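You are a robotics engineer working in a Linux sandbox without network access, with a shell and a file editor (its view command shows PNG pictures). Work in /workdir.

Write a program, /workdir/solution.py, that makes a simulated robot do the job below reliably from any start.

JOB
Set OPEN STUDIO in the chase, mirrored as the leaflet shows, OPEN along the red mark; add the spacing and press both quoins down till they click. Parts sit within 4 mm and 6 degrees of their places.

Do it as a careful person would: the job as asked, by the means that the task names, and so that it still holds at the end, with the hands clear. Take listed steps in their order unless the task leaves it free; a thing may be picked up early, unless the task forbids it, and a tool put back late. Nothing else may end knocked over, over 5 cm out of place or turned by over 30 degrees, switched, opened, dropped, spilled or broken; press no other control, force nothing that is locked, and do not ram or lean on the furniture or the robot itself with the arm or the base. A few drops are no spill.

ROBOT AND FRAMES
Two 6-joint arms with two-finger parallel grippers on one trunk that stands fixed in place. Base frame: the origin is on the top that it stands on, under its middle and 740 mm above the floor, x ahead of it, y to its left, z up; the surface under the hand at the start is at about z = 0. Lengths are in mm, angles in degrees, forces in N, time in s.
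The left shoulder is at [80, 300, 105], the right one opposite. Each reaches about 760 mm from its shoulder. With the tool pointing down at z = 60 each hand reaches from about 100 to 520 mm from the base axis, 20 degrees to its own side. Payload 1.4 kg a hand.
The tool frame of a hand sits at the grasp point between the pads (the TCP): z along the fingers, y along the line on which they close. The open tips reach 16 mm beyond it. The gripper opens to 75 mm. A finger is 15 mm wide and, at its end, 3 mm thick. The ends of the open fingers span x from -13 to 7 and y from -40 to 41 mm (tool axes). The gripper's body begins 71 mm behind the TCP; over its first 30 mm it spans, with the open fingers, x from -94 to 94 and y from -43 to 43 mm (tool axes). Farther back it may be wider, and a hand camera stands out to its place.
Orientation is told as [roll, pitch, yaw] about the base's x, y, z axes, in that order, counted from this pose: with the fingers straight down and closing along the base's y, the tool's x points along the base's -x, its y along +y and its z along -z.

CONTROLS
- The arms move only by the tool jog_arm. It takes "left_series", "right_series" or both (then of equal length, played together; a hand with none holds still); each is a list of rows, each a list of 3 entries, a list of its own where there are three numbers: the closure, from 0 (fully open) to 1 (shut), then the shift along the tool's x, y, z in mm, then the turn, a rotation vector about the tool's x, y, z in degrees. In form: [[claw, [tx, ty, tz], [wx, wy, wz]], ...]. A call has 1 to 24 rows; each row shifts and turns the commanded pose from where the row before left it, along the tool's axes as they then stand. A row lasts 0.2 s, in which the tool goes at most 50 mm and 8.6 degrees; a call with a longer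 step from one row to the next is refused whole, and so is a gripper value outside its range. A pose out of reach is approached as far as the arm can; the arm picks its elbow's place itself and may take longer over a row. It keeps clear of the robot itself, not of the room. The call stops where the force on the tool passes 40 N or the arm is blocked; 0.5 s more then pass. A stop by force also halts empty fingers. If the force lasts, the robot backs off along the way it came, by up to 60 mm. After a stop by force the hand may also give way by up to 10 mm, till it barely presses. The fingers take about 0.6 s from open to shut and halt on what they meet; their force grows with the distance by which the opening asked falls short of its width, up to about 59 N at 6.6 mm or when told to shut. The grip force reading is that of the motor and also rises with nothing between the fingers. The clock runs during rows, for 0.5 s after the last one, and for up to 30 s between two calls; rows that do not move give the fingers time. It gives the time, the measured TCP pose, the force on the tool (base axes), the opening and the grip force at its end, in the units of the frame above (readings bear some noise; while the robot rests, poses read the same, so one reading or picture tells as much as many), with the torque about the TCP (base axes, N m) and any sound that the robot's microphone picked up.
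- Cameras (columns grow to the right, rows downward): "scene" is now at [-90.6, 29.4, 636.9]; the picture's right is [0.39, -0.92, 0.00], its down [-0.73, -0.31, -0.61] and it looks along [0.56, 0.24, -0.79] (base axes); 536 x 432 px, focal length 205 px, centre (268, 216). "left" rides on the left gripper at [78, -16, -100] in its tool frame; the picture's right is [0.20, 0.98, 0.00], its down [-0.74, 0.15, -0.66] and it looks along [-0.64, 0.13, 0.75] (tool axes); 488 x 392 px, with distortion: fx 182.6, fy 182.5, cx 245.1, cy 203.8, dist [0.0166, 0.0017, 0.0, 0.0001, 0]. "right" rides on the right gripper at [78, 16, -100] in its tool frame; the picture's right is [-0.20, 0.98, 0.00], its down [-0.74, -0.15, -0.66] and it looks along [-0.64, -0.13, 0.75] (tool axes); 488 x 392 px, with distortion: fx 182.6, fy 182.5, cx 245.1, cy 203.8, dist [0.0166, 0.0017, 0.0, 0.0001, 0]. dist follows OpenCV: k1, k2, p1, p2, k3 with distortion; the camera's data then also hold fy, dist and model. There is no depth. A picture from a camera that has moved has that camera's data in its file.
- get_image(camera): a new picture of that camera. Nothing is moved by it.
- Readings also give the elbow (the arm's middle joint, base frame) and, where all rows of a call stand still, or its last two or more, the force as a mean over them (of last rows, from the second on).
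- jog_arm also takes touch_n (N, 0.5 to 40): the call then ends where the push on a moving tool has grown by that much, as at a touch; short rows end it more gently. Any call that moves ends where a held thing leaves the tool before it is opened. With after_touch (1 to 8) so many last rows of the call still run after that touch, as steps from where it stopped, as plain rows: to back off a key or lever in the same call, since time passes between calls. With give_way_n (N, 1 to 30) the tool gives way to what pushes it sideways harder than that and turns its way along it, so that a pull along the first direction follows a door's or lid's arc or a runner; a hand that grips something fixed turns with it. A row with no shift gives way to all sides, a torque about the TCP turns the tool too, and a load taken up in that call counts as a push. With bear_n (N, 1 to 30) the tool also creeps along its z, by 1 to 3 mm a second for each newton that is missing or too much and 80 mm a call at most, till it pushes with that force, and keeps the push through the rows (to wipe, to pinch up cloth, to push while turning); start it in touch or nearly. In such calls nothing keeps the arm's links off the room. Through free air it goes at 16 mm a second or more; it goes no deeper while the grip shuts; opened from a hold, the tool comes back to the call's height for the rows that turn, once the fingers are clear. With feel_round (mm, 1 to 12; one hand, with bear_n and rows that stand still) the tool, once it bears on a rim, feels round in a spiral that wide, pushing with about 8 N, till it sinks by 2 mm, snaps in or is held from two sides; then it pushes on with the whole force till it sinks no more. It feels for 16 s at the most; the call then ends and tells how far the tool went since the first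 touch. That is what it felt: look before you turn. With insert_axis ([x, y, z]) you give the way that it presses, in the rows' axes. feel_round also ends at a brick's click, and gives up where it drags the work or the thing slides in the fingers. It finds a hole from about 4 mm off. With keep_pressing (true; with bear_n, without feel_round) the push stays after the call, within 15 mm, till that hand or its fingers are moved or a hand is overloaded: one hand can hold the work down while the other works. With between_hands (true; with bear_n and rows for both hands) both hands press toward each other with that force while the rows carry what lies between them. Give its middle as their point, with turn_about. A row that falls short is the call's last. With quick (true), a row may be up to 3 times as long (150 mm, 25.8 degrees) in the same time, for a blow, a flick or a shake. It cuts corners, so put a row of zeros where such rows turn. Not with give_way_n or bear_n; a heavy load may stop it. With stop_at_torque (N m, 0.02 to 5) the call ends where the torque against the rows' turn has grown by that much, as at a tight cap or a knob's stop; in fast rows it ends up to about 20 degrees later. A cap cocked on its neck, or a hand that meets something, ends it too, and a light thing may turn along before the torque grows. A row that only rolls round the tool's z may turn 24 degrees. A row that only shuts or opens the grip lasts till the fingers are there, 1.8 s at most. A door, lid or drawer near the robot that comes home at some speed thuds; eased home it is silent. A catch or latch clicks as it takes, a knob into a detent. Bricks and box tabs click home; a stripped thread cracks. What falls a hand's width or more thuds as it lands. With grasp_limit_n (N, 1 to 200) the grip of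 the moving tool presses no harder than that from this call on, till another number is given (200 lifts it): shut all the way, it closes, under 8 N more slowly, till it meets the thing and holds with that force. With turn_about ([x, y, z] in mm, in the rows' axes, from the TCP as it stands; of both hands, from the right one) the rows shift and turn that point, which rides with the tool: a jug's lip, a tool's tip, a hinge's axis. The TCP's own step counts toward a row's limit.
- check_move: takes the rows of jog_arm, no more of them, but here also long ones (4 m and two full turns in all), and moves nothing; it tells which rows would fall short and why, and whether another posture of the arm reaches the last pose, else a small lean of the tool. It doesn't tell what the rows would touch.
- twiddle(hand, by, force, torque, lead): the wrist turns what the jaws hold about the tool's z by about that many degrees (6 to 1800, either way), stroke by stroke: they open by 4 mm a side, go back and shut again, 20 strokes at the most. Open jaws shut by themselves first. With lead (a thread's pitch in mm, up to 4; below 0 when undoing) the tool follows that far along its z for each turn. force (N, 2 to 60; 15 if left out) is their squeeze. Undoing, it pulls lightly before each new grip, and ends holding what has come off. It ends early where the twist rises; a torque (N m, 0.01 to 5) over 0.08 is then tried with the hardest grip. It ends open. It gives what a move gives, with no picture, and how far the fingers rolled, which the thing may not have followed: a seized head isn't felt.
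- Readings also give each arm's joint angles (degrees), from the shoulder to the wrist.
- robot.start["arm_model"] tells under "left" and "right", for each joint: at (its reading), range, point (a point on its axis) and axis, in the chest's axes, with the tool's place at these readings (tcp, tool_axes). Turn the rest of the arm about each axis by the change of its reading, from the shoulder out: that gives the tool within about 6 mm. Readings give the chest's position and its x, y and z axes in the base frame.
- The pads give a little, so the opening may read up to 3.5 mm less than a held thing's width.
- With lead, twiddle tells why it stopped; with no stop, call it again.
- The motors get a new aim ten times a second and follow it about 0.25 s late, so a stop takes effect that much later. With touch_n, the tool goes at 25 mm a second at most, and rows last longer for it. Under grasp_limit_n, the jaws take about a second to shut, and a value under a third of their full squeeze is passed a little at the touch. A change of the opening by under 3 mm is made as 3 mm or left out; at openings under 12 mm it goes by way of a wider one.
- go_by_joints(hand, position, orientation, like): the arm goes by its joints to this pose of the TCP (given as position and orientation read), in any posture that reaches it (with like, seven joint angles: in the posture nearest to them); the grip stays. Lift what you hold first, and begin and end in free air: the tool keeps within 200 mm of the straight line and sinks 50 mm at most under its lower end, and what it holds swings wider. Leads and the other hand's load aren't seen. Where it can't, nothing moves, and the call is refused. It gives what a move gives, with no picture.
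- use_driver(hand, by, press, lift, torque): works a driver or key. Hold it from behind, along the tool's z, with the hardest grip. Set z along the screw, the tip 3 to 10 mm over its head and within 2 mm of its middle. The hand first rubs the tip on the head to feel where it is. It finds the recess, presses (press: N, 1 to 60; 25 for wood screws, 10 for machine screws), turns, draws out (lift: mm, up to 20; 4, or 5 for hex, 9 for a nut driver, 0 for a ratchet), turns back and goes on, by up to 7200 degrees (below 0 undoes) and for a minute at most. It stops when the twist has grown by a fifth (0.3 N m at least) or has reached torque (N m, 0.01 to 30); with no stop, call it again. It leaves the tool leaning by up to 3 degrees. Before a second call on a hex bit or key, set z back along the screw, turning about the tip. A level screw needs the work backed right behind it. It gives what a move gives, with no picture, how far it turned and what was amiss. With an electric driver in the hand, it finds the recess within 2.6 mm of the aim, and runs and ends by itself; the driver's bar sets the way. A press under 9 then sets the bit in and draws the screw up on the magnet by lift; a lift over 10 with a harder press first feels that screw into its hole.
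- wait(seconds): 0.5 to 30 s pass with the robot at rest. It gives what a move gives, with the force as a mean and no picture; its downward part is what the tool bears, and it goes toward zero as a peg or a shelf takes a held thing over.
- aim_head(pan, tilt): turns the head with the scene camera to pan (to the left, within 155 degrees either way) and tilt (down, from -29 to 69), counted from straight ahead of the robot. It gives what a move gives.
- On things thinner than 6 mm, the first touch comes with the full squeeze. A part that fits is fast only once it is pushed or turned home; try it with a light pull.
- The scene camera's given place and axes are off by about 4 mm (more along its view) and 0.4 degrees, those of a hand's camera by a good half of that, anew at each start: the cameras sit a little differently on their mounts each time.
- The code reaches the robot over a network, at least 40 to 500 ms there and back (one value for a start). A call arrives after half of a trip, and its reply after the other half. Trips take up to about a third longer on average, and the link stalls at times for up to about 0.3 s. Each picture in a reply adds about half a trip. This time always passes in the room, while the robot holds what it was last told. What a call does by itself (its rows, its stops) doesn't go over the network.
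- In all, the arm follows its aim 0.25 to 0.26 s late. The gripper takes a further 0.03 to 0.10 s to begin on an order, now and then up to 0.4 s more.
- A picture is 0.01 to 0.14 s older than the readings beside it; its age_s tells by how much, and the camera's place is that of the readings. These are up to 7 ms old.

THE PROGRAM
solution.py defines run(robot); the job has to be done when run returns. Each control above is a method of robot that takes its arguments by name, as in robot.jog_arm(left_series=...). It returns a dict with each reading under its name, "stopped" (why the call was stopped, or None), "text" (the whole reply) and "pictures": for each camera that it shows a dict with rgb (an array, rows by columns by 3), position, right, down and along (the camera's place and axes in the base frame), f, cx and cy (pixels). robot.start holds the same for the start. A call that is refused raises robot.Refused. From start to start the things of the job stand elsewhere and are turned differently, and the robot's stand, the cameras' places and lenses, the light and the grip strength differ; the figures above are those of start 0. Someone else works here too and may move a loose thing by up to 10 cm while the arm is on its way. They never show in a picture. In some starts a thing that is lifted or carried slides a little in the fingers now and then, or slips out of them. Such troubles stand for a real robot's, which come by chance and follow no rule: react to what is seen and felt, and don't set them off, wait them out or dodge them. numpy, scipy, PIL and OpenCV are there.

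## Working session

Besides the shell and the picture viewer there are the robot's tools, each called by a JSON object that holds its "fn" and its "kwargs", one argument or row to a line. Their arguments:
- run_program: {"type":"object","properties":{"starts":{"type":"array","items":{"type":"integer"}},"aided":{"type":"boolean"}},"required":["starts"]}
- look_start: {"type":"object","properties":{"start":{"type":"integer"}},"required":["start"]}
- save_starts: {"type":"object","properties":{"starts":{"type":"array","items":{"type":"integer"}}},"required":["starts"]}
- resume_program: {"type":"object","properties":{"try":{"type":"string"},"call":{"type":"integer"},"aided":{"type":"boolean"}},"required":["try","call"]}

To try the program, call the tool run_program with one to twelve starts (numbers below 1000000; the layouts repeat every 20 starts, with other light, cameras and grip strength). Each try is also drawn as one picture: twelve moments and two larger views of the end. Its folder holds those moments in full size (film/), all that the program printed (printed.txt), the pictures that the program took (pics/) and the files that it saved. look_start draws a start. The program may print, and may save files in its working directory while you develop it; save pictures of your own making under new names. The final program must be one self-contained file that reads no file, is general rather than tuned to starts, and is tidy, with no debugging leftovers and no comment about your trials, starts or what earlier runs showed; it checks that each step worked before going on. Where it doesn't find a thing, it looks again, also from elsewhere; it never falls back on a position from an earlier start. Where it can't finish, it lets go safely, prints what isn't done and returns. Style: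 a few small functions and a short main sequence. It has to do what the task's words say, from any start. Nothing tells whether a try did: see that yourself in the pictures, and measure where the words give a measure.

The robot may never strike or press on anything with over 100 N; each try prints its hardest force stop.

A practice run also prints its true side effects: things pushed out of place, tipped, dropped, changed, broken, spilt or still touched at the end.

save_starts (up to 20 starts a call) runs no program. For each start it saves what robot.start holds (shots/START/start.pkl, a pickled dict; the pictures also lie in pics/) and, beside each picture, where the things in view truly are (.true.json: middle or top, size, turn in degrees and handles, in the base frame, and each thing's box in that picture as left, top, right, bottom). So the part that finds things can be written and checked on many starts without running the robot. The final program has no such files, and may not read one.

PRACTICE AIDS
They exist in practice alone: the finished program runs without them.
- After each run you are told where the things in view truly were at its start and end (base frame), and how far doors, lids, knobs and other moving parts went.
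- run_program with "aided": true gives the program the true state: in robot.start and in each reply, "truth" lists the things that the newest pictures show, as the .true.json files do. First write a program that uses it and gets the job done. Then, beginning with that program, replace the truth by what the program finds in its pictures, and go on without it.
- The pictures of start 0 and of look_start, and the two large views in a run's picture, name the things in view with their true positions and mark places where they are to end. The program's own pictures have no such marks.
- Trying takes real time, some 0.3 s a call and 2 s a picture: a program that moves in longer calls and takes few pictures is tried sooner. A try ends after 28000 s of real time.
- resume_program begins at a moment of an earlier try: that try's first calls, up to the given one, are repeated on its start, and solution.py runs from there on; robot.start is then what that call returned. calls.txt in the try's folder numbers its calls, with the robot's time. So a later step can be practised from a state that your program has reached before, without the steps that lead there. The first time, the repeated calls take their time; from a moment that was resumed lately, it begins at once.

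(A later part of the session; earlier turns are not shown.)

View /workdir/tmp/m.png

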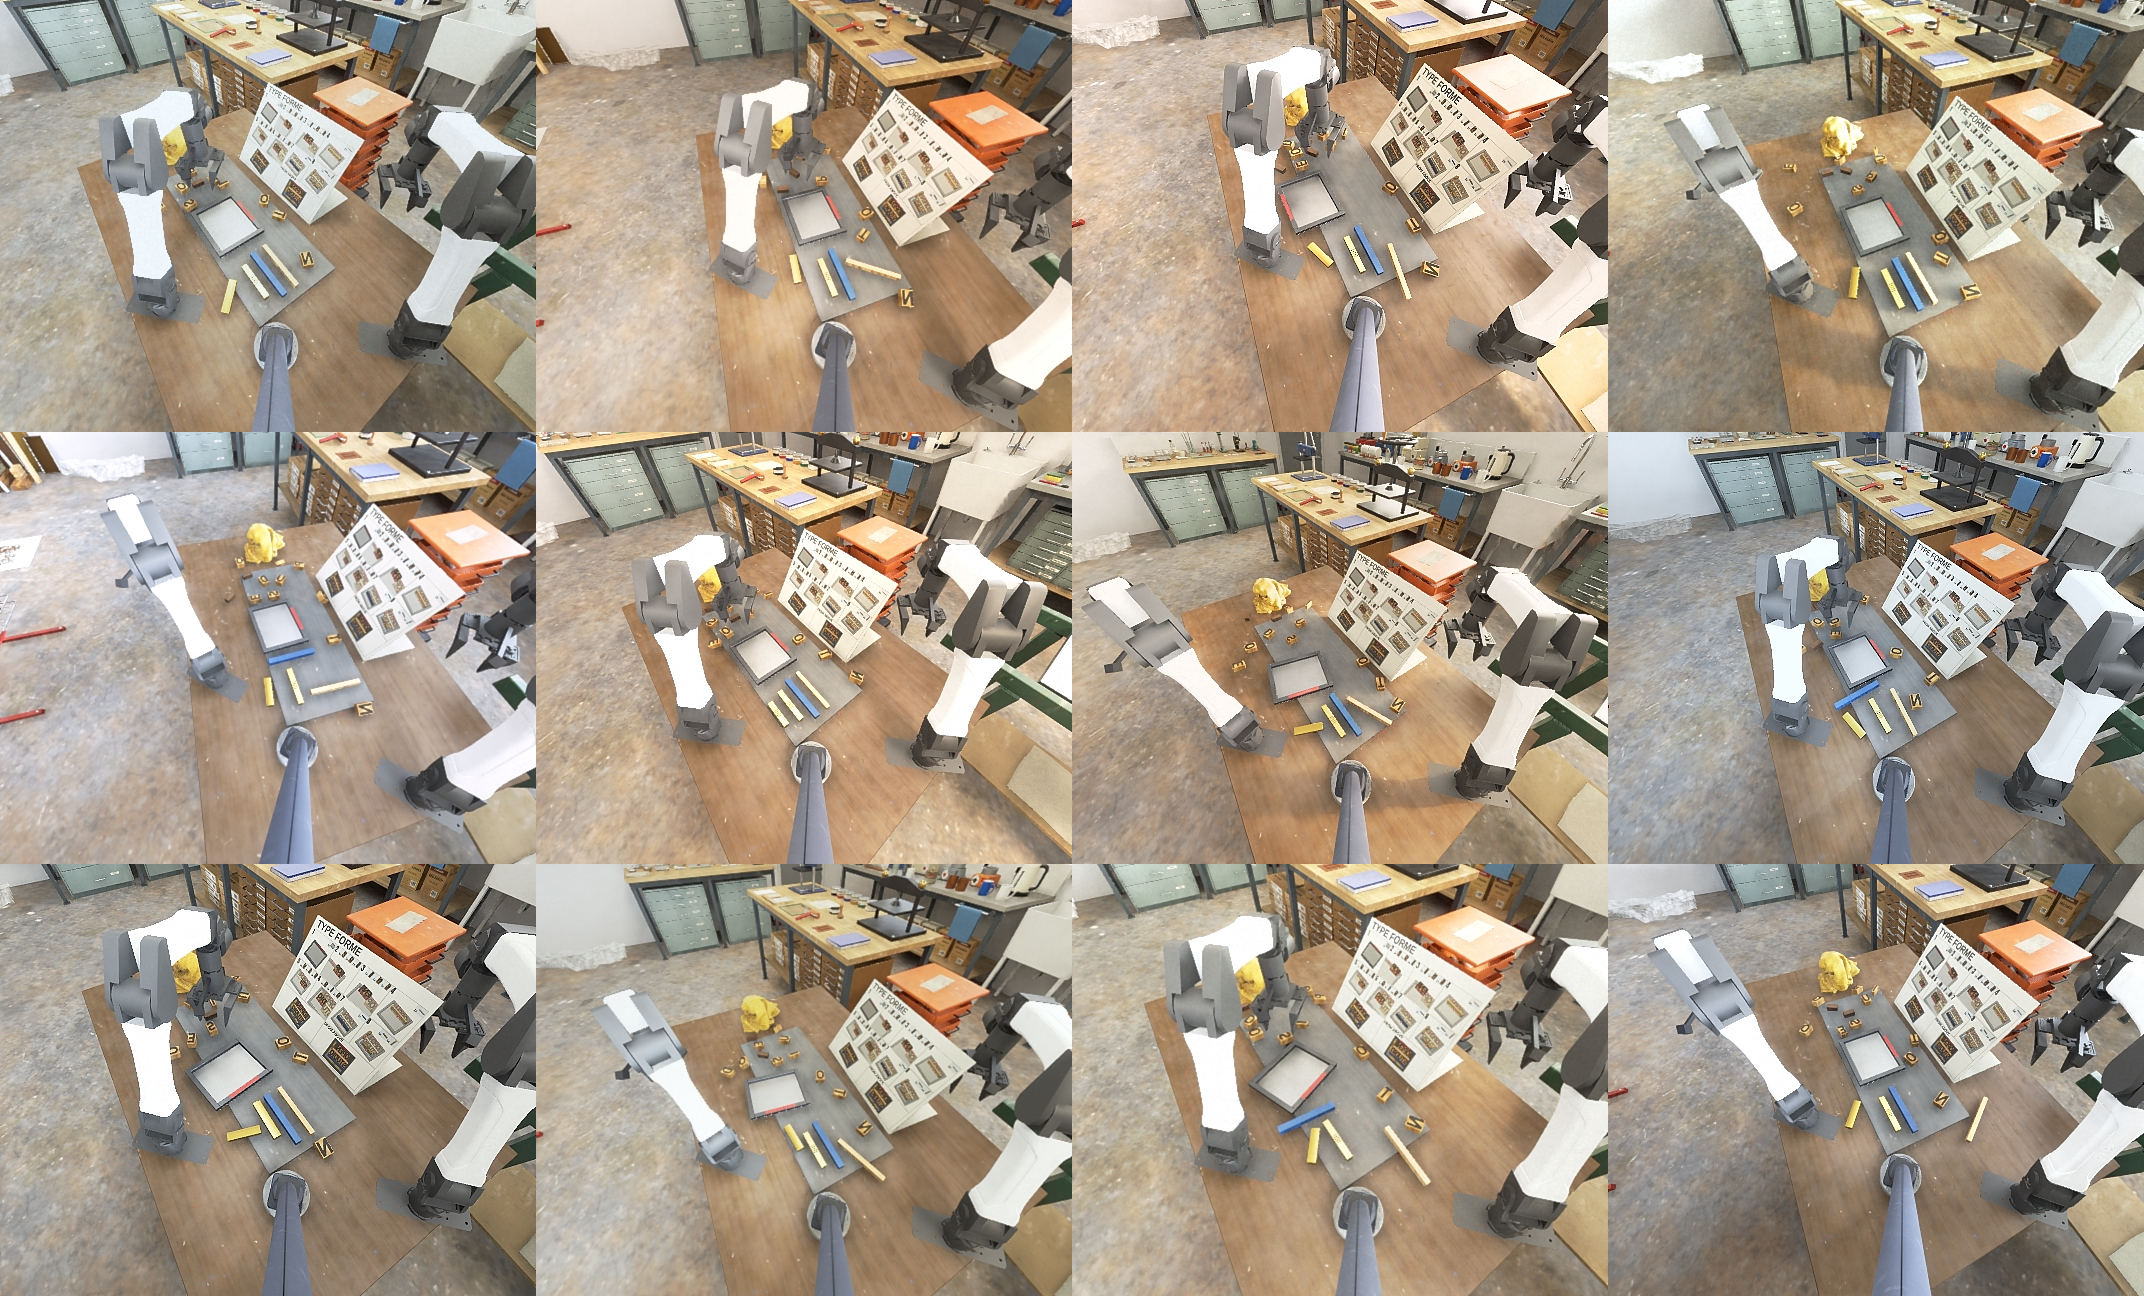

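```bash
cd /workdir; mkdir -p dev; cat > dev/base.py <<'EOF'
import numpy as np, cv2, pickle, time
from scipy.spatial.transform import Rotation as Rot
R0=np.diag([-1.,1,-1])
def rpy(r,p,y): return Rot.from_euler('xyz',[r,p,y],degrees=True).as_matrix()@R0
def torpy(R): return Rot.from_matrix(R@R0).as_euler('xyz',degrees=True)
def rv(R): return np.degrees(Rot.from_matrix(R).as_rotvec())
def ex(w): return Rot.from_rotvec(np.radians(w)).as_matrix()
def pose(r,h): return np.array(r[h+'_position'],float), rpy(*r[h+'_orientation'])
def rows_to(p0,Ra,p1,Rb,claw,step=40,turn=8):
    w=rv(Ra.T@Rb); n=int(max(1,np.ceil(np.linalg.norm(p1-p0)/step),np.ceil(np.linalg.norm(w)/turn)))
    rows=[];R=Ra
    for i in range(n):
        rows.append([claw,(R.T@(p1-p0)/n).tolist(),(w/n).tolist()]); R=R@ex(w/n)
    return rows
EOF
cat > dev/e1.py <<'EOF'
def run(robot):
    r=robot.start; log=[r]
    cmd=list(pose(r,'left'))
    def go(p,R,claw=0,pic=True):
        p=np.array(p,float)
        rows=rows_to(cmd[0],cmd[1],p,R,claw)
        for i in range(0,len(rows),24):
            r=robot.jog_arm(left_series=rows[i:i+24])
        cmd[:]=[p,R]
        print('cmd',p.round(1),torpy(R).round(1),'got',r['left_position'],r['left_orientation'],r['stopped'],list(r.get('pictures',{})),r['t'])
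        log.append(r)
        if pic:
            g=robot.get_image(camera='left'); log.append(g)
            return r,g
        return r,None
    r,g=go([300,300,200],rpy(0,0,0))
    print(r['text']); print(g['text']); print(list(r), list(g))
    n=np.array([-.707*.914,.707*.914,.407]); up=np.array([.707*.407,-.707*.407,.914]); al=np.array([-.707,-.707,0])
    o=np.array([630,207,0.])
    for (a,b) in [(90,230),(210,230),(330,230),(330,140),(210,140),(90,140),(90,70),(210,70),(330,70)]:
        p=o+al*a+up*b+n*55
        go(p,rpy(0,-15,-55))
    go([300,250,150],rpy(0,0,-45))
    go([332,205,120],rpy(0,20,-45))
    go([332,205,70],rpy(0,20,-45))
    go([332,205,60],rpy(0,0,-45))
    go([200,100,120],rpy(0,0,-45))
    go([165,65,65],rpy(0,0,-45))
    go([165,65,65],rpy(0,20,-45))
    go([120,100,65],rpy(0,10,-75))
    pickle.dump(log,open('log.pkl','wb'))
EOF
cat dev/base.py dev/e1.py > solution.py
```

```text
(no output)
```

{"fn": "run_program", "kwargs": {
  "starts": [12],
  "aided": true
}}

```text
start 12: the program ran to its end; ended at 25 s after 36 calls; force stops 0; side effects: forme foot quoin is still touched; picture: runs/004_start12/film.png
truly, at the start (base frame, mm): type chase middle [332.0, 205.0, 17.0], turned -135.0 degrees; blank spacing block middle [487.0, 354.0, 18.0], turned -135.0 degrees; letter o block middle [405.0, 83.0, 21.0], turned -136.0 degrees; letter p block middle [520.0, 299.0, 21.0], turned -71.0 degrees; letter e block middle [354.0, 388.0, 17.0], turned 18.0 degrees; letter n block middle [270.0, -123.0, 17.0], turned 165.0 degrees; blank spacing block middle [532.0, 475.0, 14.0], turned 10.0 degrees; letter s block middle [446.0, 431.0, 21.0], turned 67.0 degrees; letter t block middle [346.0, -17.0, 21.0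], turned -151.0 degrees; letter u block middle [645.0, 313.0, 21.0], turned -124.0 degrees; letter d block middle [533.0, 400.0, 21.0], turned -135.0 degrees; letter i block middle [637.0, 250.0, 18.0], turned 62.0 degrees; letter o block middle [407.0, 361.0, 21.0], turned 146.0 degrees; pale wooden reglet middle [209.0, 17.0, 18.0], turned -135.0 degrees; blue furniture bar middle [180.0, 47.0, 18.0], turned -135.0 degrees; long quoin middle [149.0, 77.0, 20.0], turned -135.0 degrees
truly, at the end (base frame, mm): type chase middle [329.0, 182.0, 17.0], turned -129.0 degrees; letter o block middle [405.0, 83.0, 21.0], turned -136.0 degrees; letter p block middle [520.0, 299.0, 21.0], turned -70.0 degrees; blank spacing block middle [532.0, 475.0, 14.0], turned 10.0 degrees; letter s block middle [446.0, 430.0, 21.0], turned 67.0 degrees; letter u block middle [645.0, 312.0, 21.0], turned -124.0 degrees; letter d block middle [533.0, 400.0, 21.0], turned -135.0 degrees; letter i block middle [637.0, 250.0, 18.0], turned 63.0 degrees; pale wooden reglet middle [195.0, -5.0, 15.0], turned -135.0 degrees; blue furniture bar middle [189.0, 35.0, 18.0], turned -140.0 degrees; long quoin middle [147.0, 27.0, 17.0], turned -140.0 degrees; short quoin middle [113.0, 98.0, 20.0], turned -51.0 degrees; type forme leaflet middle [548.0, -10.0, 133.0], turned -135.0 degrees; type board middle [361.0, 177.0, 5.0], turned -135.0 degrees
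ight_grasp_force: 0.0
right_joint angles: [0.4, 26.6, 0.0, 73.5, 81.8, 89.8, 0.5]
right_elbow: [198.0, -299.1, 341.1]
left joints allow a turn about the tool's z of: [120.0, -120.0]
chest position: [0.1, -0.1, 105.0]
chest axes: [[1.0, 0.0, 0.0], [0.0, 1.0, 0.0], [0.0, 0.0, 1.0]]
head pan, tilt: [6.1, 53.3]
taken
['stopped', 'text', 't', 'left_position', 'left_orientation', 'left_wrist_force', 'left_moment', 'left_gripper_width', 'left_grasp_force', 'left_joint angles', 'left_elbow', 'left hand out of reach, approached as far as the arm can', 'right_position', 'right_orientation', 'right_wrist_force', 'right_moment', 'right_gripper_width', 'right_grasp_force', 'right_joint angles', 'right_elbow', "left joints allow a turn about the tool's z of", 'chest position', 'chest axes', 'head pan, tilt', 'truth', 'pictures'] ['stopped', 'text', 'taken', 'truth', 'pictures']
cmd [597.  112.7 232.6] [  0. -15. -55.] got [359.7, 278.7, 174.3] [-0.8, -1.5, -5.7] None [] 2.3
cmd [512.2  27.9 232.6] [  0. -15. -55.] got [364.0, 189.1, 170.2] [-1.3, -1.7, -6.2] None [] 3.7
cmd [427.3 -57.  232.6] [  0. -15. -55.] got [364.5, 149.5, 166.0] [-1.4, -2.3, -6.3] None [] 4.9
cmd [401.4 -31.1 150.3] [  0. -15. -55.] got [313.7, 146.1, 92.0] [-1.4, -2.1, -6.1] None [] 6.3
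cmd [486.3  53.8 150.3] [  0. -15. -55.] got [304.9, 267.1, 95.7] [-0.8, -2.4, -5.9] None [] 7.7
cmd [571.1 138.6 150.3] [  0. -15. -55.] got [294.4, 388.1, 101.0] [-0.7, -2.5, -5.9] None [] 9.0
cmd [551.  158.8  86.4] [  0. -15. -55.] got [253.3, 386.7, 45.9] [-0.8, -2.1, -6.1] None [] 10.2
cmd [466.1  73.9  86.4] [  0. -15. -55.] got [258.5, 264.8, 41.4] [-1.5, -2.3, -6.3] None [] 11.6
cmd [381.3 -10.9  86.4] [  0. -15. -55.] got [262.4, 180.1, 42.0] [7.2, -0.6, -7.0] None [] 13.0
cmd [300. 250. 150.] [  0.   0. -45.] got [124.5, 214.8, 113.9] [0.1, 7.3, -0.1] None [] 14.9
cmd [332. 205. 120.] [ -0.  20. -45.] got [171.1, 207.5, 78.6] [0.4, 27.4, 0.7] None [] 16.3
cmd [332. 205.  70.] [ -0.  20. -45.] got [166.9, 207.2, 33.4] [0.0, 27.3, 0.5] None [] 17.4
cmd [332. 205.  60.] [  0.   0. -45.] got [161.8, 208.0, 28.1] [-0.4, 8.5, -0.3] None [] 18.9
cmd [200. 100. 120.] [  0.   0. -45.] got [155.6, 42.5, 76.3] [-0.1, 7.1, 0.1] None [] 20.6
cmd [165.  65.  65.] [  0.   0. -45.] got [147.8, -1.1, 47.8] [-0.4, 7.8, 0.0] None [] 21.8
cmd [165.  65.  65.] [ -0.  20. -45.] got [140.9, -4.2, 49.3] [0.2, 30.4, 1.0] None [] 23.2
cmd [120. 100.  65.] [  0.  10. -75.] got [89.7, -3.7, 37.8] [-1.0, 18.8, -29.3] None [] 24.8
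```

```bash
cd /workdir; ls -R runs/004_start12 | head -70; head -50 runs/004_start12/printed.txt; head -20 runs/004_start12/calls.txt | cut -c1-400
```

```text
runs/004_start12:
calls.txt
film
film.png
log.pkl
pics
printed.txt
solution.py

runs/004_start12/film:
00_0s.png
01_0s.png
02_5s.png
03_5s.png
04_10s.png
05_10s.png
06_16s.png
07_16s.png
08_22s.png
09_22s.png
10_25s.png
11_25s.png

runs/004_start12/pics:
000_left.json
000_left.png
000_right.json
000_right.png
000_scene.json
000_scene.png
002_left.json
002_left.png
004_left.json
004_left.png
006_left.json
006_left.png
008_left.json
008_left.png
011_left.json
011_left.png
013_left.json
013_left.png
015_left.json
015_left.png
018_left.json
018_left.png
020_left.json
020_left.png
022_left.json
022_left.png
024_left.json
024_left.png
027_left.json
027_left.png
029_left.json
029_left.png
031_left.json
031_left.png
033_left.json
033_left.png
036_left.json
036_left.png
038_left.json
038_left.png
040_left.json
040_left.png
cmd [300. 300. 200.] [0. 0. 0.] got [329.4, 298.2, 173.1] [-0.2, 0.2, 0.0] None [] 1.2
t: 1.2
left_position: [329.4, 298.2, 173.1]
left_orientation: [-0.2, 0.2, 0.0]
left_wrist_force: [4.0, -0.6, 2.3]
left_moment: [-0.04, -0.03, 0.04]
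left_gripper_width: 74.9
left_grasp_force: 0.0
left_joint angles: [0.2, 10.2, 0.0, 82.5, 87.5, 89.8, 0.2]
left_elbow: [126.9, 299.9, 364.9]
left hand out of reach, approached as far as the arm can: row 3 (row 3: joint 4 at its end (1 is at the shoulder); short by 5.0 mm and 0.0 degrees)
right_position: [397.9, -296.5, 118.1]
right_orientation: [0.2, 2.0, -0.1]
right_wrist_force: [0.9, 0.3, -0.3]
right_moment: [0.01, 0.01, 0.0]
right_gripper_width: 74.9
right_grasp_force: 0.0
right_joint angles: [0.4, 26.6, 0.0, 73.5, 81.8, 89.8, 0.5]
right_elbow: [198.0, -299.1, 341.1]
left joints allow a turn about the tool's z of: [120.0, -120.0]
chest position: [0.1, -0.1, 105.0]
chest axes: [[1.0, 0.0, 0.0], [0.0, 1.0, 0.0], [0.0, 0.0, 1.0]]
head pan, tilt: [6.1, 53.3]
taken
['stopped', 'text', 't', 'left_position', 'left_orientation', 'left_wrist_force', 'left_moment', 'left_gripper_width', 'left_grasp_force', 'left_joint angles', 'left_elbow', 'left hand out of reach, approached as far as the arm can', 'right_position', 'right_orientation', 'right_wrist_force', 'right_moment', 'right_gripper_width', 'right_grasp_force', 'right_joint angles', 'right_elbow', "left joints allow a turn about the tool's z of", 'chest position', 'chest axes', 'head pan, tilt', 'truth', 'pictures'] ['stopped', 'text', 'taken', 'truth', 'pictures']
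cmd [597.  112.7 232.6] [  0. -15. -55.] got [359.7, 278.7, 174.3] [-0.8, -1.5, -5.7] None [] 2.3
cmd [512.2  27.9 232.6] [  0. -15. -55.] got [364.0, 189.1, 170.2] [-1.3, -1.7, -6.2] None [] 3.7
cmd [427.3 -57.  232.6] [  0. -15. -55.] got [364.5, 149.5, 166.0] [-1.4, -2.3, -6.3] None [] 4.9
cmd [401.4 -31.1 150.3] [  0. -15. -55.] got [313.7, 146.1, 92.0] [-1.4, -2.1, -6.1] None [] 6.3
cmd [486.3  53.8 150.3] [  0. -15. -55.] got [304.9, 267.1, 95.7] [-0.8, -2.4, -5.9] None [] 7.7
cmd [571.1 138.6 150.3] [  0. -15. -55.] got [294.4, 388.1, 101.0] [-0.7, -2.5, -5.9] None [] 9.0
cmd [551.  158.8  86.4] [  0. -15. -55.] got [253.3, 386.7, 45.9] [-0.8, -2.1, -6.1] None [] 10.2
cmd [466.1  73.9  86.4] [  0. -15. -55.] got [258.5, 264.8, 41.4] [-1.5, -2.3, -6.3] None [] 11.6
cmd [381.3 -10.9  86.4] [  0. -15. -55.] got [262.4, 180.1, 42.0] [7.2, -0.6, -7.0] None [] 13.0
cmd [300. 250. 150.] [  0.   0. -45.] got [124.5, 214.8, 113.9] [0.1, 7.3, -0.1] None [] 14.9
cmd [332. 205. 120.] [ -0.  20. -45.] got [171.1, 207.5, 78.6] [0.4, 27.4, 0.7] None [] 16.3
cmd [332. 205.  70.] [ -0.  20. -45.] got [166.9, 207.2, 33.4] [0.0, 27.3, 0.5] None [] 17.4
cmd [332. 205.  60.] [  0.   0. -45.] got [161.8, 208.0, 28.1] [-0.4, 8.5, -0.3] None [] 18.9
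cmd [200. 100. 120.] [  0.   0. -45.] got [155.6, 42.5, 76.3] [-0.1, 7.1, 0.1] None [] 20.6
cmd [165.  65.  65.] [  0.   0. -45.] got [147.8, -1.1, 47.8] [-0.4, 7.8, 0.0] None [] 21.8
cmd [165.  65.  65.] [ -0.  20. -45.] got [140.9, -4.2, 49.3] [0.2, 30.4, 1.0] None [] 23.2
cmd [120. 100.  65.] [  0.  10. -75.] got [89.7, -3.7, 37.8] [-1.0, 18.8, -29.3] None [] 24.8
1 1.2 s jog_arm
2 1.3 s get_image
3 2.3 s jog_arm
4 2.5 s get_image
5 3.7 s jog_arm
6 3.8 s get_image
7 4.9 s jog_arm
8 5.0 s get_image
9 6.3 s jog_arm
10 6.4 s get_image
11 7.7 s jog_arm
12 7.8 s get_image
13 9.0 s jog_arm
14 9.1 s get_image
15 10.2 s jog_arm
16 10.3 s get_image
17 11.6 s jog_arm
18 11.7 s get_image
19 13.0 s jog_arm
20 13.1 s get_image
```

View /workdir/runs/004_start12/film.png

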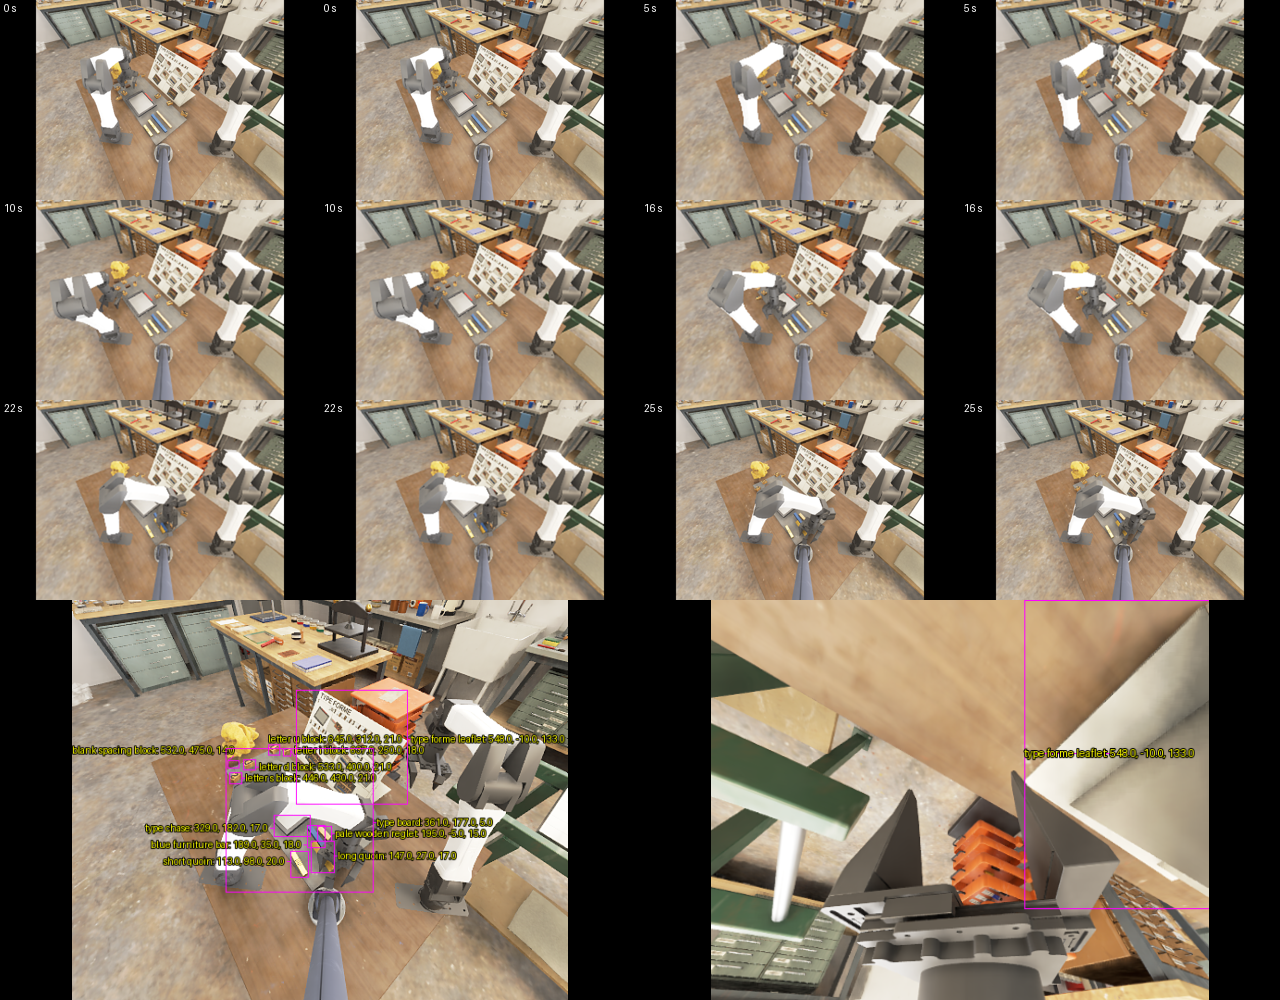

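```bash
cd /workdir; cat >> dev/base.py <<'EOF'
SH={'left':np.array([60.,300,105]),'right':np.array([60.,-300,105])}
L1,L2,L3,BEND=264.0,252.2,73.9,13.76
TOOL=np.array([44.0,0,166.3])
LIM=np.array([[-148,173],[-88,118],[2,175],[-88,88],[2,178],[-118,118]],float)
def Rz(a): return ex([0,0,a])
def Ry(a): return ex([0,a,0])
def Rx(a): return ex([a,0,0])
def fk(h,q):
    """q: azimuth, shoulder, elbow, wrist pitch, wrist side (0 = in plane), roll."""
    A=Rz(q[0]); Z=np.array([0,0,1.])
    p=SH[h]+A@(np.array([20.,0,0])+Ry(q[1])@Z*L1+Ry(q[1]+q[2]-BEND)@Z*L2+Ry(q[1]+q[2]+q[3])@Z*L3)
    R=A@Ry(q[1]+q[2]+q[3])@Rx(q[4])@Rz(q[5])
    return p+R@TOOL,R
def ik(h,p,R):
    w=p-R@TOOL-SH[h]
    az=np.degrees(np.arctan2(w[1],w[0]))
    M=Rz(-az)@R
    pit,side,roll=Rot.from_matrix(M).as_euler('YXZ',degrees=True)
    pit%=360
    r=np.hypot(w[0],w[1])-20-L3*np.sin(np.radians(pit)); z=w[2]-L3*np.cos(np.radians(pit))
    c=(r*r+z*z-L1*L1-L2*L2)/(2*L1*L2)
    if abs(c)>0.999: return None
    e=np.arccos(c)
    s=np.degrees(np.arctan2(r,z)-np.arctan2(L2*np.sin(e),L1+L2*np.cos(e)))
    e=np.degrees(e)+BEND
    return np.array([az,s,e,pit-s-e,side,roll])
def feasible(q,m=2):
    return q is not None and abs(q[0])<145 and -88+m<q[1]<118-m and 25<q[2]<175-m and abs(q[3])<88-m and abs(q[4])<88-m and abs(q[5])<118-m
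EOF
cat > tmp/t.py <<'EOF'
exec(open('dev/base.py').read())
log=pickle.load(open('runs/004_start12/log.pkl','rb'))
np.set_printoptions(precision=2,suppress=True)
for r in log:
    if 'left_position' in r:
        p,R=pose(r,'left'); q=ik('left',p,R); print(q,r['left_joint angles'],np.abs(fk('left',q)[0]-p).max())
p,R=pose(log[0],'right'); print(ik('right',p,R),log[0]['right_joint angles'])
for t in log[2]['truth']: print(t)
print(log[2]['pictures']['left'].keys(), log[2]['taken'])
EOF
python3 tmp/t.py
```

```text
[-0.41 25.78 76.46 79.56  0.21 -0.4 ] [0.4, 25.7, 0.0, 76.5, 79.5, 89.7, 0.4] 2.2737367544323206e-13
[-0.22 10.19 82.53 87.48  0.2  -0.22] [0.2, 10.2, 0.0, 82.5, 87.5, 89.8, 0.2] 5.684341886080802e-14
[-3.86 15.94 74.83 87.76  0.85  1.83] [3.9, 15.9, 0.0, 74.8, 87.8, 89.2, -1.9] 1.1368683772161603e-13
[-17.98  20.69  69.4   87.98   0.93 -11.77] [18.0, 20.6, 0.0, 69.6, 87.9, 89.1, 11.8] 5.684341886080802e-14
[-23.76  23.56  66.27  87.56   0.65 -17.45] [23.7, 23.5, 0.0, 66.4, 87.5, 89.3, 17.5] 2.842170943040401e-14
[-27.81  12.3   98.15  67.09   0.52 -21.69] [27.8, 12.3, 0.0, 98.1, 67.1, 89.5, 21.6] 5.684341886080802e-14
[ -6.96   2.32 108.57  66.7    0.76  -1.05] [7.0, 2.3, 0.0, 108.6, 66.7, 89.3, 1.1] 1.1368683772161603e-13
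[ 17.67   2.4  107.24  68.34   1.64  23.55] [-17.6, 2.5, 0.0, 107.2, 68.3, 88.4, -23.5] 8.526512829121202e-14
[ 20.18  -3.14 125.64  55.97   1.65  26.27] [-20.1, -3.1, 0.0, 125.6, 55.9, 88.4, -26.2] 5.684341886080802e-14
[ -8.43  -4.75 128.2   54.19   1.41  -2.12] [8.4, -4.7, 0.0, 128.2, 54.3, 88.6, 2.1] 5.684341886080802e-14
[-31.08   6.18 117.56  58.66  -6.82 -24.26] [31.1, 6.2, 0.0, 117.5, 58.7, 96.8, 24.3] 8.526512829121202e-14
[-33.51 -24.44 127.88  82.71   3.93 -33.19] [33.5, -24.5, 0.0, 127.9, 82.7, 86.1, 33.2] 1.4210854715202004e-13
[-22.14   5.06 120.92  79.7    9.92 -20.48] [22.1, 5.1, 0.0, 120.9, 79.8, 80.1, 20.4] 5.684341886080802e-14
[-22.44   8.96 127.98  68.48  10.3  -20.61] [22.5, 9.0, 0.0, 127.9, 68.5, 79.7, 20.6] 8.526512829121202e-14
[-28.22 -10.22 138.69  58.86   4.32 -27.68] [28.2, -10.3, 0.0, 138.7, 58.9, 85.7, 27.7] 4.973799150320701e-14
[-58.13   9.06 107.55  67.06   6.09 -58.05] [58.1, 9.0, 0.0, 107.5, 67.1, 83.9, 58.0] 8.526512829121202e-14
[-62.83  17.82 103.46  61.93   7.12 -62.65] [62.8, 17.8, 0.0, 103.6, 61.9, 82.8, 62.6] 1.3988810110276972e-13
[-56.15  30.11  95.18  72.54  25.04 -53.11] [56.1, 30.1, 0.0, 95.1, 72.6, 64.9, 53.1] 5.684341886080802e-14
[-71.83  28.38  94.92  70.11  13.34 -41.12] [71.8, 28.3, 0.0, 95.0, 70.0, 76.7, 41.1] 9.681144774731365e-14
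[ 0.39 26.66 73.51 81.83 -0.22  0.49] [0.4, 26.6, 0.0, 73.5, 81.8, 89.8, 0.5]
{'name': 'type chase', 'centre': [332.0, 205.0, 17.0], 'size': [198.0, 160.0, 16.0], 'yaw': -135.0, 'tilt': 0, 'foot_top_z': [9.0, 25.0]}
{'name': 'blank spacing block', 'centre': [487.0, 354.0, 18.0], 'size': [20.0, 42.0, 18.0], 'yaw': -135.0, 'tilt': 0, 'foot_top_z': [9.0, 27.0]}
{'name': 'letter o block', 'centre': [405.0, 83.0, 21.0], 'size': [30.0, 42.0, 23.0], 'yaw': -136.0, 'tilt': 0, 'foot_top_z': [9.0, 32.0]}
{'name': 'letter p block', 'centre': [520.0, 299.0, 21.0], 'size': [27.0, 42.0, 23.0], 'yaw': -71.0, 'tilt': 0, 'foot_top_z': [9.0, 32.0]}
{'name': 'letter e block', 'centre': [354.0, 388.0, 17.0], 'size': [24.0, 42.0, 23.0], 'yaw': 18.0, 'tilt': 13, 'foot_top_z': [0.0, 33.0]}
{'name': 'letter n block', 'centre': [270.0, -123.0, 17.0], 'size': [31.0, 42.0, 23.0], 'yaw': 165.0, 'tilt': 16, 'foot_top_z': [0.0, 35.0]}
{'name': 'blank spacing block', 'centre': [532.0, 475.0, 14.0], 'size': [20.0, 42.0, 18.0], 'yaw': 10.0, 'tilt': 19, 'foot_top_z': [0.0, 29.0]}
{'name': 'letter s block', 'centre': [446.0, 431.0, 21.0], 'size': [26.0, 42.0, 23.0], 'yaw': 67.0, 'tilt': 0, 'foot_top_z': [9.0, 32.0]}
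{'name': 'letter t block', 'centre': [346.0, -17.0, 21.0], 'size': [25.0, 42.0, 23.0], 'yaw': -151.0, 'tilt': 0, 'foot_top_z': [9.0, 32.0]}
{'name': 'letter u block', 'centre': [645.0, 313.0, 21.0], 'size': [29.0, 42.0, 23.0], 'yaw': -124.0, 'tilt': 0, 'foot_top_z': [9.0, 32.0]}
{'name': 'letter d block', 'centre': [533.0, 400.0, 21.0], 'size': [28.0, 42.0, 23.0], 'yaw': -135.0, 'tilt': 0, 'foot_top_z': [9.0, 32.0]}
{'name': 'letter i block', 'centre': [637.0, 250.0, 18.0], 'size': [13.0, 42.0, 23.0], 'yaw': 62.0, 'tilt': 21, 'foot_top_z': [0.0, 37.0]}
{'name': 'letter o block', 'centre': [407.0, 361.0, 21.0], 'size': [30.0, 42.0, 23.0], 'yaw': 146.0, 'tilt': 0, 'foot_top_z': [9.0, 32.0]}
{'name': 'pale wooden reglet', 'centre': [209.0, 17.0, 18.0], 'size': [153.0, 13.0, 18.0], 'yaw': -135.0, 'tilt': 0, 'foot_top_z': [9.0, 27.0]}
{'name': 'blue furniture bar', 'centre': [180.0, 47.0, 18.0], 'size': [153.0, 17.0, 18.0], 'yaw': -135.0, 'tilt': 0, 'foot_top_z': [9.0, 27.0]}
{'name': 'long quoin', 'centre': [149.0, 77.0, 20.0], 'size': [110.0, 16.0, 21.0], 'yaw': -135.0, 'tilt': 0, 'foot_top_z': [9.0, 30.0]}
dict_keys(['position', 'right', 'down', 'along', 'f', 'cx', 'cy', 'fy', 'dist', 'model', 'age_s', 'rgb']) 
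```

```bash
cd /workdir; cat >> dev/base.py <<'EOF'
def joint_rows(h,p0,Ra,p1,Rb,claw,step=40,turn=7):
    q0,q1=ik(h,p0,Ra),ik(h,p1,Rb)
    for n in range(1,200):
        P=[fk(h,q0+(q1-q0)*i/n) for i in range(n+1)]
        rows=[[claw,(a[1].T@(b[0]-a[0])).tolist(),rv(a[1].T@b[1]).tolist()] for a,b in zip(P,P[1:])]
        if all(np.linalg.norm(r[1])<=step and np.linalg.norm(r[2])<=turn for r in rows): return rows
EOF
cat > dev/e1.py <<'EOF'
def views():
    n=np.array([-.707*.914,.707*.914,.407]); up=np.array([.707*.407,-.707*.407,.914]); al=np.array([-.707,-.707,0])
    o=np.array([630,207,0.])
    V=[([350,280,170],rpy(0,-20,-20))]
    for (a,b) in [(70,225),(160,225),(250,225),(340,225),(340,150),(250,150),(160,150),(70,150),(90,75),(200,75),(310,75)]:
        p=o+al*a+up*b+n*35
        V.append((p,rpy(0,-38 if b>200 else -25,-55)))
    V+=[([330,200,130],rpy(0,0,-45)),([300,240,90],rpy(0,15,-45)),([332,205,60],rpy(0,0,-45)),([300,240,60],rpy(0,10,-45)),([200,100,120],rpy(0,0,-45)),
        ([165,65,60],rpy(0,0,-45)),([135,95,55],rpy(0,10,-45)),([130,95,55],rpy(0,0,-120)),([130,95,55],rpy(0,0,30)),([250,200,120],rpy(0,0,0)),([400,370,60],rpy(0,0,0)),([480,370,65],rpy(0,0,0))]
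    return V
def run(robot):
    r=robot.start; log=[r]
    cmd=list(pose(r,'left'))
    def go(p,R,claw=0,pic=True):
        p=np.array(p,float)
        assert feasible(ik('left',p,R))
        rows=joint_rows('left',cmd[0],cmd[1],p,R,claw)
        for i in range(0,len(rows),24):
            r=robot.jog_arm(left_series=rows[i:i+24])
            assert not [k for k in r if 'reach' in k], r['text']
        cmd[:]=[p,R]
        print('cmd',p.round(1),torpy(R).round(1),'got',r['left_position'],r['left_orientation'],r['stopped'],r['left_wrist_force'],r['t'])
        r=robot.wait(seconds=0.5)
        print('      later',r['left_position'],r['left_orientation'],r['left_wrist_force'],r['t'])
        log.append(r)
        if pic:
            g=robot.get_image(camera='left'); log.append(g)
    try:
        for p,R in views(): go(p,R)
        for i in range(3):
            r=robot.jog_arm(left_series=[[0,[0,0,0],[0,0,0]]]); print(r['left_position'],r['left_orientation'])
        for c in (0.3,0.5,0.7,1.0):
            r=robot.jog_arm(left_series=[[c,[0,0,0],[0,0,0]]]); print(r['left_position'],r['left_gripper_width'],r['left_grasp_force'],r['t'])
            log.append(r); log.append(robot.get_image(camera='left'))
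    finally:
        pickle.dump(log,open('log.pkl','wb'))
EOF
cat dev/base.py dev/e1.py > solution.py; python3 -c "
exec(open('solution.py').read())
for p,R in views():
    q=ik('left',np.array(p),R); print(np.round(p),None if q is None else q.round(),feasible(q))
"
```

```text
[350 280 170] [-3. -4. 98. 67.  6. 16.] True
[623. 115. 220.] None False
[559.  52. 220.] None False
[495. -12. 220.] None False
[432. -76. 220.] None False
[410. -54. 151.] [-45.  44.  39.  73.   4.   9.] True
[474.  10. 151.] [-34.  50.  27.  80.   9.  19.] True
[537.  73. 151.] None False
[601. 137. 151.] None False
[565. 144.  83.] [-15.  55.  33.  72.  16.  37.] True
[488.  67.  83.] [-27.  37.  65.  55.  11.  26.] True
[410. -11.  83.] [-41.  31.  75.  49.   6.  13.] True
[330 200 130] [-24.  12.  90.  78.   0.  21.] True
[300 240  90] [-22.  16.  98.  79.  -6.  22.] True
[332 205  60] [-23.  14. 104.  62.   0.  22.] True
[300 240  60] [-21.  14. 107.  69.  -4.  24.] True
[200 100 120] [-53.   3. 102.  74.   0.  -8.] True
[165  65  60] [-63.   8. 111.  61.   0. -18.] True
[135  95  55] [-64.   9. 114.  67.   3. -19.] True
[130  95  55] [-79.  -3. 124.  59.   0.  41.] True
[130  95  55] [-59. -11. 131.  60.   0. -89.] True
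[250 200 120] [-23.  -4. 109.  74.   0. -23.] True
[400 370  60] [10. 27. 85. 67.  0. 10.] True
[480 370  65] [ 9. 49. 49. 82.  0.  9.] True
```

```bash
cd /workdir; python3 - <<'EOF'
s=open('dev/e1.py').read()
s=s.replace("""        V.append((p,rpy(0,-38 if b>200 else -25,-55)))""","""        for k in range(0,200,10):
            c=[(p+n*k*np.array([1,1,0]),rpy(0,-t,-55)) for t in (25,35,45,55,65) if feasible(ik('left',p+n*k*np.array([1,1,0]),rpy(0,-t,-55)),3)]
            if c: V.append(c[0]); break""")
open('dev/e1.py','w').write(s)
EOF
cat dev/base.py dev/e1.py > solution.py; python3 -c "
exec(open('solution.py').read())
for p,R in views()[:12]:
    q=ik('left',np.array(p),R); print(np.round(p),torpy(R).round(),None if q is None else q.round(),feasible(q))
"
```

```text
[350 280 170] [ -0. -20. -20.] [-3. -4. 98. 67.  6. 16.] True
[623. 115. 220.] [  0. -65. -55.] [-9. 39. 50. 34. 41. 24.] True
[559.  52. 220.] [  0. -55. -55.] [-20.  34.  53.  44.  28.  22.] True
[495. -12. 220.] [ -0. -45. -55.] [-32.  36.  43.  58.  16.  17.] True
[432. -76. 220.] [ -0. -45. -55.] [-43.  31.  52.  53.   8.   8.] True
[410. -54. 151.] [  0. -25. -55.] [-45.  44.  39.  73.   4.   9.] True
[474.  10. 151.] [  0. -25. -55.] [-34.  50.  27.  80.   9.  19.] True
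[537.  73. 151.] [ -0. -35. -55.] [-22.  43.  42.  64.  18.  28.] True
[601. 137. 151.] [ -0. -45. -55.] [-11.  49.  36.  59.  30.  35.] True
[565. 144.  83.] [  0. -25. -55.] [-15.  55.  33.  72.  16.  37.] True
[488.  67.  83.] [  0. -25. -55.] [-27.  37.  65.  55.  11.  26.] True
[410. -11.  83.] [  0. -25. -55.] [-41.  31.  75.  49.   6.  13.] True
```

{"fn": "run_program", "kwargs": {
  "starts": [12],
  "aided": true
}}

```text
start 12: the program ran to its end; ended at 76 s after 83 calls; force stops 0; side effects: none; picture: runs/005_start12/film.png
truly, at the start (base frame, mm): type chase middle [332.0, 205.0, 17.0], turned -135.0 degrees; blank spacing block middle [487.0, 354.0, 18.0], turned -135.0 degrees; letter o block middle [405.0, 83.0, 21.0], turned -136.0 degrees; letter p block middle [520.0, 299.0, 21.0], turned -71.0 degrees; letter e block middle [354.0, 388.0, 17.0], turned 18.0 degrees; letter n block middle [270.0, -123.0, 17.0], turned 165.0 degrees; blank spacing block middle [532.0, 475.0, 14.0], turned 10.0 degrees; letter s block middle [446.0, 431.0, 21.0], turned 67.0 degrees; letter t block middle [346.0, -17.0, 21.0], turned -151.0 degrees; letter u block middle [645.0, 313.0, 21.0], turned -124.0 degrees; letter d block middle [533.0, 400.0, 21.0], turned -135.0 degrees; letter i block middle [637.0, 250.0, 18.0], turned 62.0 degrees; letter o block middle [407.0, 361.0, 21.0], turned 146.0 degrees; pale wooden reglet middle [209.0, 17.0, 18.0], turned -135.0 degrees; blue furniture bar middle [180.0, 47.0, 18.0], turned -135.0 degrees; long quoin middle [149.0, 77.0, 20.0], turned -135.0 degrees
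truly, at the end (base frame, mm): type chase middle [332.0, 205.0, 17.0], turned -135.0 degrees; blank spacing block middle [487.0, 354.0, 18.0], turned -135.0 degrees; letter o block middle [405.0, 83.0, 21.0], turned -136.0 degrees; letter p block middle [520.0, 299.0, 21.0], turned -71.0 degrees; letter e block middle [354.0, 388.0, 17.0], turned 18.0 degrees; letter n block middle [270.0, -123.0, 17.0], turned 165.0 degrees; blank spacing block middle [532.0, 475.0, 14.0], turned 10.0 degrees; letter s block middle [446.0, 431.0, 21.0], turned 67.0 degrees; letter t block middle [346.0, -17.0, 21.0], turned -151.0 degrees; letter u block middle [645.0, 313.0, 21.0], turned -124.0 degrees; letter d block middle [533.0, 400.0, 21.0], turned -135.0 degrees; letter i block middle [637.0, 250.0, 18.0], turned 62.0 degrees; letter o block middle [407.0, 361.0, 21.0], turned 146.0 degrees; pale wooden reglet middle [209.0, 17.0, 18.0], turned -135.0 degrees; blue furniture bar middle [180.0, 47.0, 18.0], turned -135.0 degrees; long quoin middle [149.0, 77.0, 20.0], turned -135.0 degrees
      later [410.0, -11.6, 82.5] [-0.4, -24.8, -55.1] [2.5, -1.6, -0.8] 31.6
cmd [330. 200. 130.] [  0.   0. -45.] got [330.8, 198.1, 131.2] [0.0, 0.0, -45.0] None [-3.5, 1.3, -1.3] 33.7
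      later [330.6, 198.2, 131.3] [0.0, 0.0, -45.0] [-0.1, 0.1, -0.2] 34.8
cmd [300. 240.  90.] [  0.  15. -45.] got [301.0, 237.3, 92.4] [0.1, 14.7, -44.9] None [-4.0, 1.7, -1.3] 36.2
      later [300.7, 238.6, 91.6] [0.0, 14.8, -44.8] [0.0, -0.3, 0.0] 37.3
cmd [332. 205.  60.] [  0.   0. -45.] got [333.6, 206.9, 60.7] [0.3, 0.3, -44.7] None [0.2, 0.4, 0.1] 38.6
      later [333.5, 206.8, 60.8] [0.3, 0.3, -44.8] [1.2, -0.6, 1.0] 39.7
cmd [300. 240.  60.] [  0.  10. -45.] got [301.1, 238.9, 59.7] [0.0, 9.8, -44.9] None [5.4, -2.1, 0.1] 40.9
      later [300.6, 239.0, 59.5] [-0.1, 9.9, -44.9] [1.6, -0.8, 0.6] 42.0
cmd [200. 100. 120.] [  0.   0. -45.] got [201.2, 98.9, 117.9] [0.1, 0.2, -45.0] None [-0.6, 2.0, -2.1] 43.8
      later [201.6, 98.9, 117.8] [0.1, 0.2, -45.0] [-0.1, 0.2, -0.6] 44.9
cmd [165.  65.  60.] [  0.   0. -45.] got [165.5, 64.7, 61.4] [-0.1, -0.3, -44.8] None [0.6, 0.4, 1.3] 46.1
      later [165.5, 64.8, 61.5] [-0.1, -0.3, -44.9] [-0.7, 0.6, 1.2] 47.2
cmd [135.  95.  55.] [  0.  10. -45.] got [138.1, 94.8, 55.9] [0.2, 9.5, -45.2] None [0.3, -0.3, -0.8] 48.3
      later [138.0, 94.8, 55.8] [0.2, 9.5, -45.2] [-0.4, -1.5, 0.4] 49.5
cmd [130.  95.  55.] [   0.    0. -120.] got [129.7, 95.1, 53.9] [-0.2, 0.1, -119.6] None [1.5, -2.2, -0.1] 52.4
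      later [129.5, 95.2, 53.9] [-0.3, 0.1, -119.5] [0.4, -2.1, 0.0] 53.5
cmd [130.  95.  55.] [ 0.  0. 30.] got [129.6, 93.4, 55.4] [-0.4, -0.2, 29.5] None [1.3, -2.0, 1.0] 58.7
      later [129.6, 93.4, 55.4] [-0.4, -0.2, 29.5] [0.6, -0.8, 1.2] 59.9
cmd [250. 200. 120.] [0. 0. 0.] got [247.9, 201.6, 121.4] [0.3, -0.2, 0.3] None [-3.6, 0.7, -2.9] 61.6
      later [248.0, 201.5, 121.4] [0.3, -0.2, 0.3] [-1.7, 0.1, -0.4] 62.8
cmd [400. 370.  60.] [0. 0. 0.] got [394.8, 370.3, 60.6] [0.7, 0.2, 0.3] None [-3.6, -1.2, -1.0] 65.0
      later [394.9, 370.0, 60.7] [0.6, 0.2, 0.3] [-1.9, 0.2, -0.4] 66.1
cmd [480. 370.  65.] [0. 0. 0.] got [476.9, 372.7, 68.2] [0.6, 0.0, 0.1] None [-8.0, -1.6, -2.7] 67.5
      later [477.4, 372.6, 68.3] [0.6, -0.1, 0.0] [-3.2, -0.3, -0.6] 68.7
[477.4, 372.6, 68.3] [0.6, -0.1, 0.0]
[477.4, 372.5, 68.3] [0.6, -0.1, 0.0]
[477.5, 372.5, 68.2] [0.6, -0.1, 0.0]
[477.8, 372.5, 68.2] 53.1 0.0 72.3
[477.9, 372.4, 68.1] 38.1 0.0 73.5
[478.0, 372.4, 68.1] 23.0 0.1 74.7
[478.0, 372.3, 68.1] 0.0 43.2 75.9
```

```bash
cd /workdir; ls runs/005_start12/pics | grep png | tr '\n' ' '; cat > dev/mont.py <<'EOF'
import sys,cv2,numpy as np,glob
def mont(ims,cols,out,scale=1,labels=None):
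    ims=[cv2.resize(i,None,fx=scale,fy=scale,interpolation=cv2.INTER_CUBIC) if scale!=1 else i.copy() for i in ims]
    h=max(i.shape[0] for i in ims); w=max(i.shape[1] for i in ims)
    rows=(len(ims)+cols-1)//cols
    M=np.zeros((rows*h,cols*w,3),np.uint8)
    for k,i in enumerate(ims):
        if i.ndim==2: i=np.dstack([i]*3)
        if labels: cv2.putText(i,str(labels[k]),(3,14),0,0.5,(0,0,255),1)
        M[k//cols*h:k//cols*h+i.shape[0],k%cols*w:k%cols*w+i.shape[1]]=i
    cv2.imwrite(out,M)
if __name__=='__main__':
    cols=int(sys.argv[1]); sc=float(sys.argv[2]); fs=sys.argv[3:]
    mont([cv2.imread(f) for f in fs],cols,'/workdir/tmp/m.png',sc,[f.split('/')[-1][:-4] for f in fs])
EOF
python3 - <<'EOF'
import sys; sys.path.insert(0,'dev')
from mont import *
fs=sorted(glob.glob('runs/005_start12/pics/*left.png'))
mont([cv2.imread(f)[::-1,::-1].copy() for f in fs[1:13]],4,'tmp/m.png')
mont([cv2.imread(f)[::-1,::-1].copy() for f in fs[13:]],4,'tmp/m2.png')
EOF
```

```text
000_left.png 000_right.png 000_scene.png 003_left.png 007_left.png 010_left.png 014_left.png 017_left.png 021_left.png 024_left.png 027_left.png 031_left.png 034_left.png 038_left.png 041_left.png 045_left.png 048_left.png 052_left.png 055_left.png 059_left.png 062_left.png 065_left.png 069_left.png 073_left.png 076_left.png 080_left.png 083_left.png 089_left.png 091_left.png 093_left.png 096_left.png 
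```

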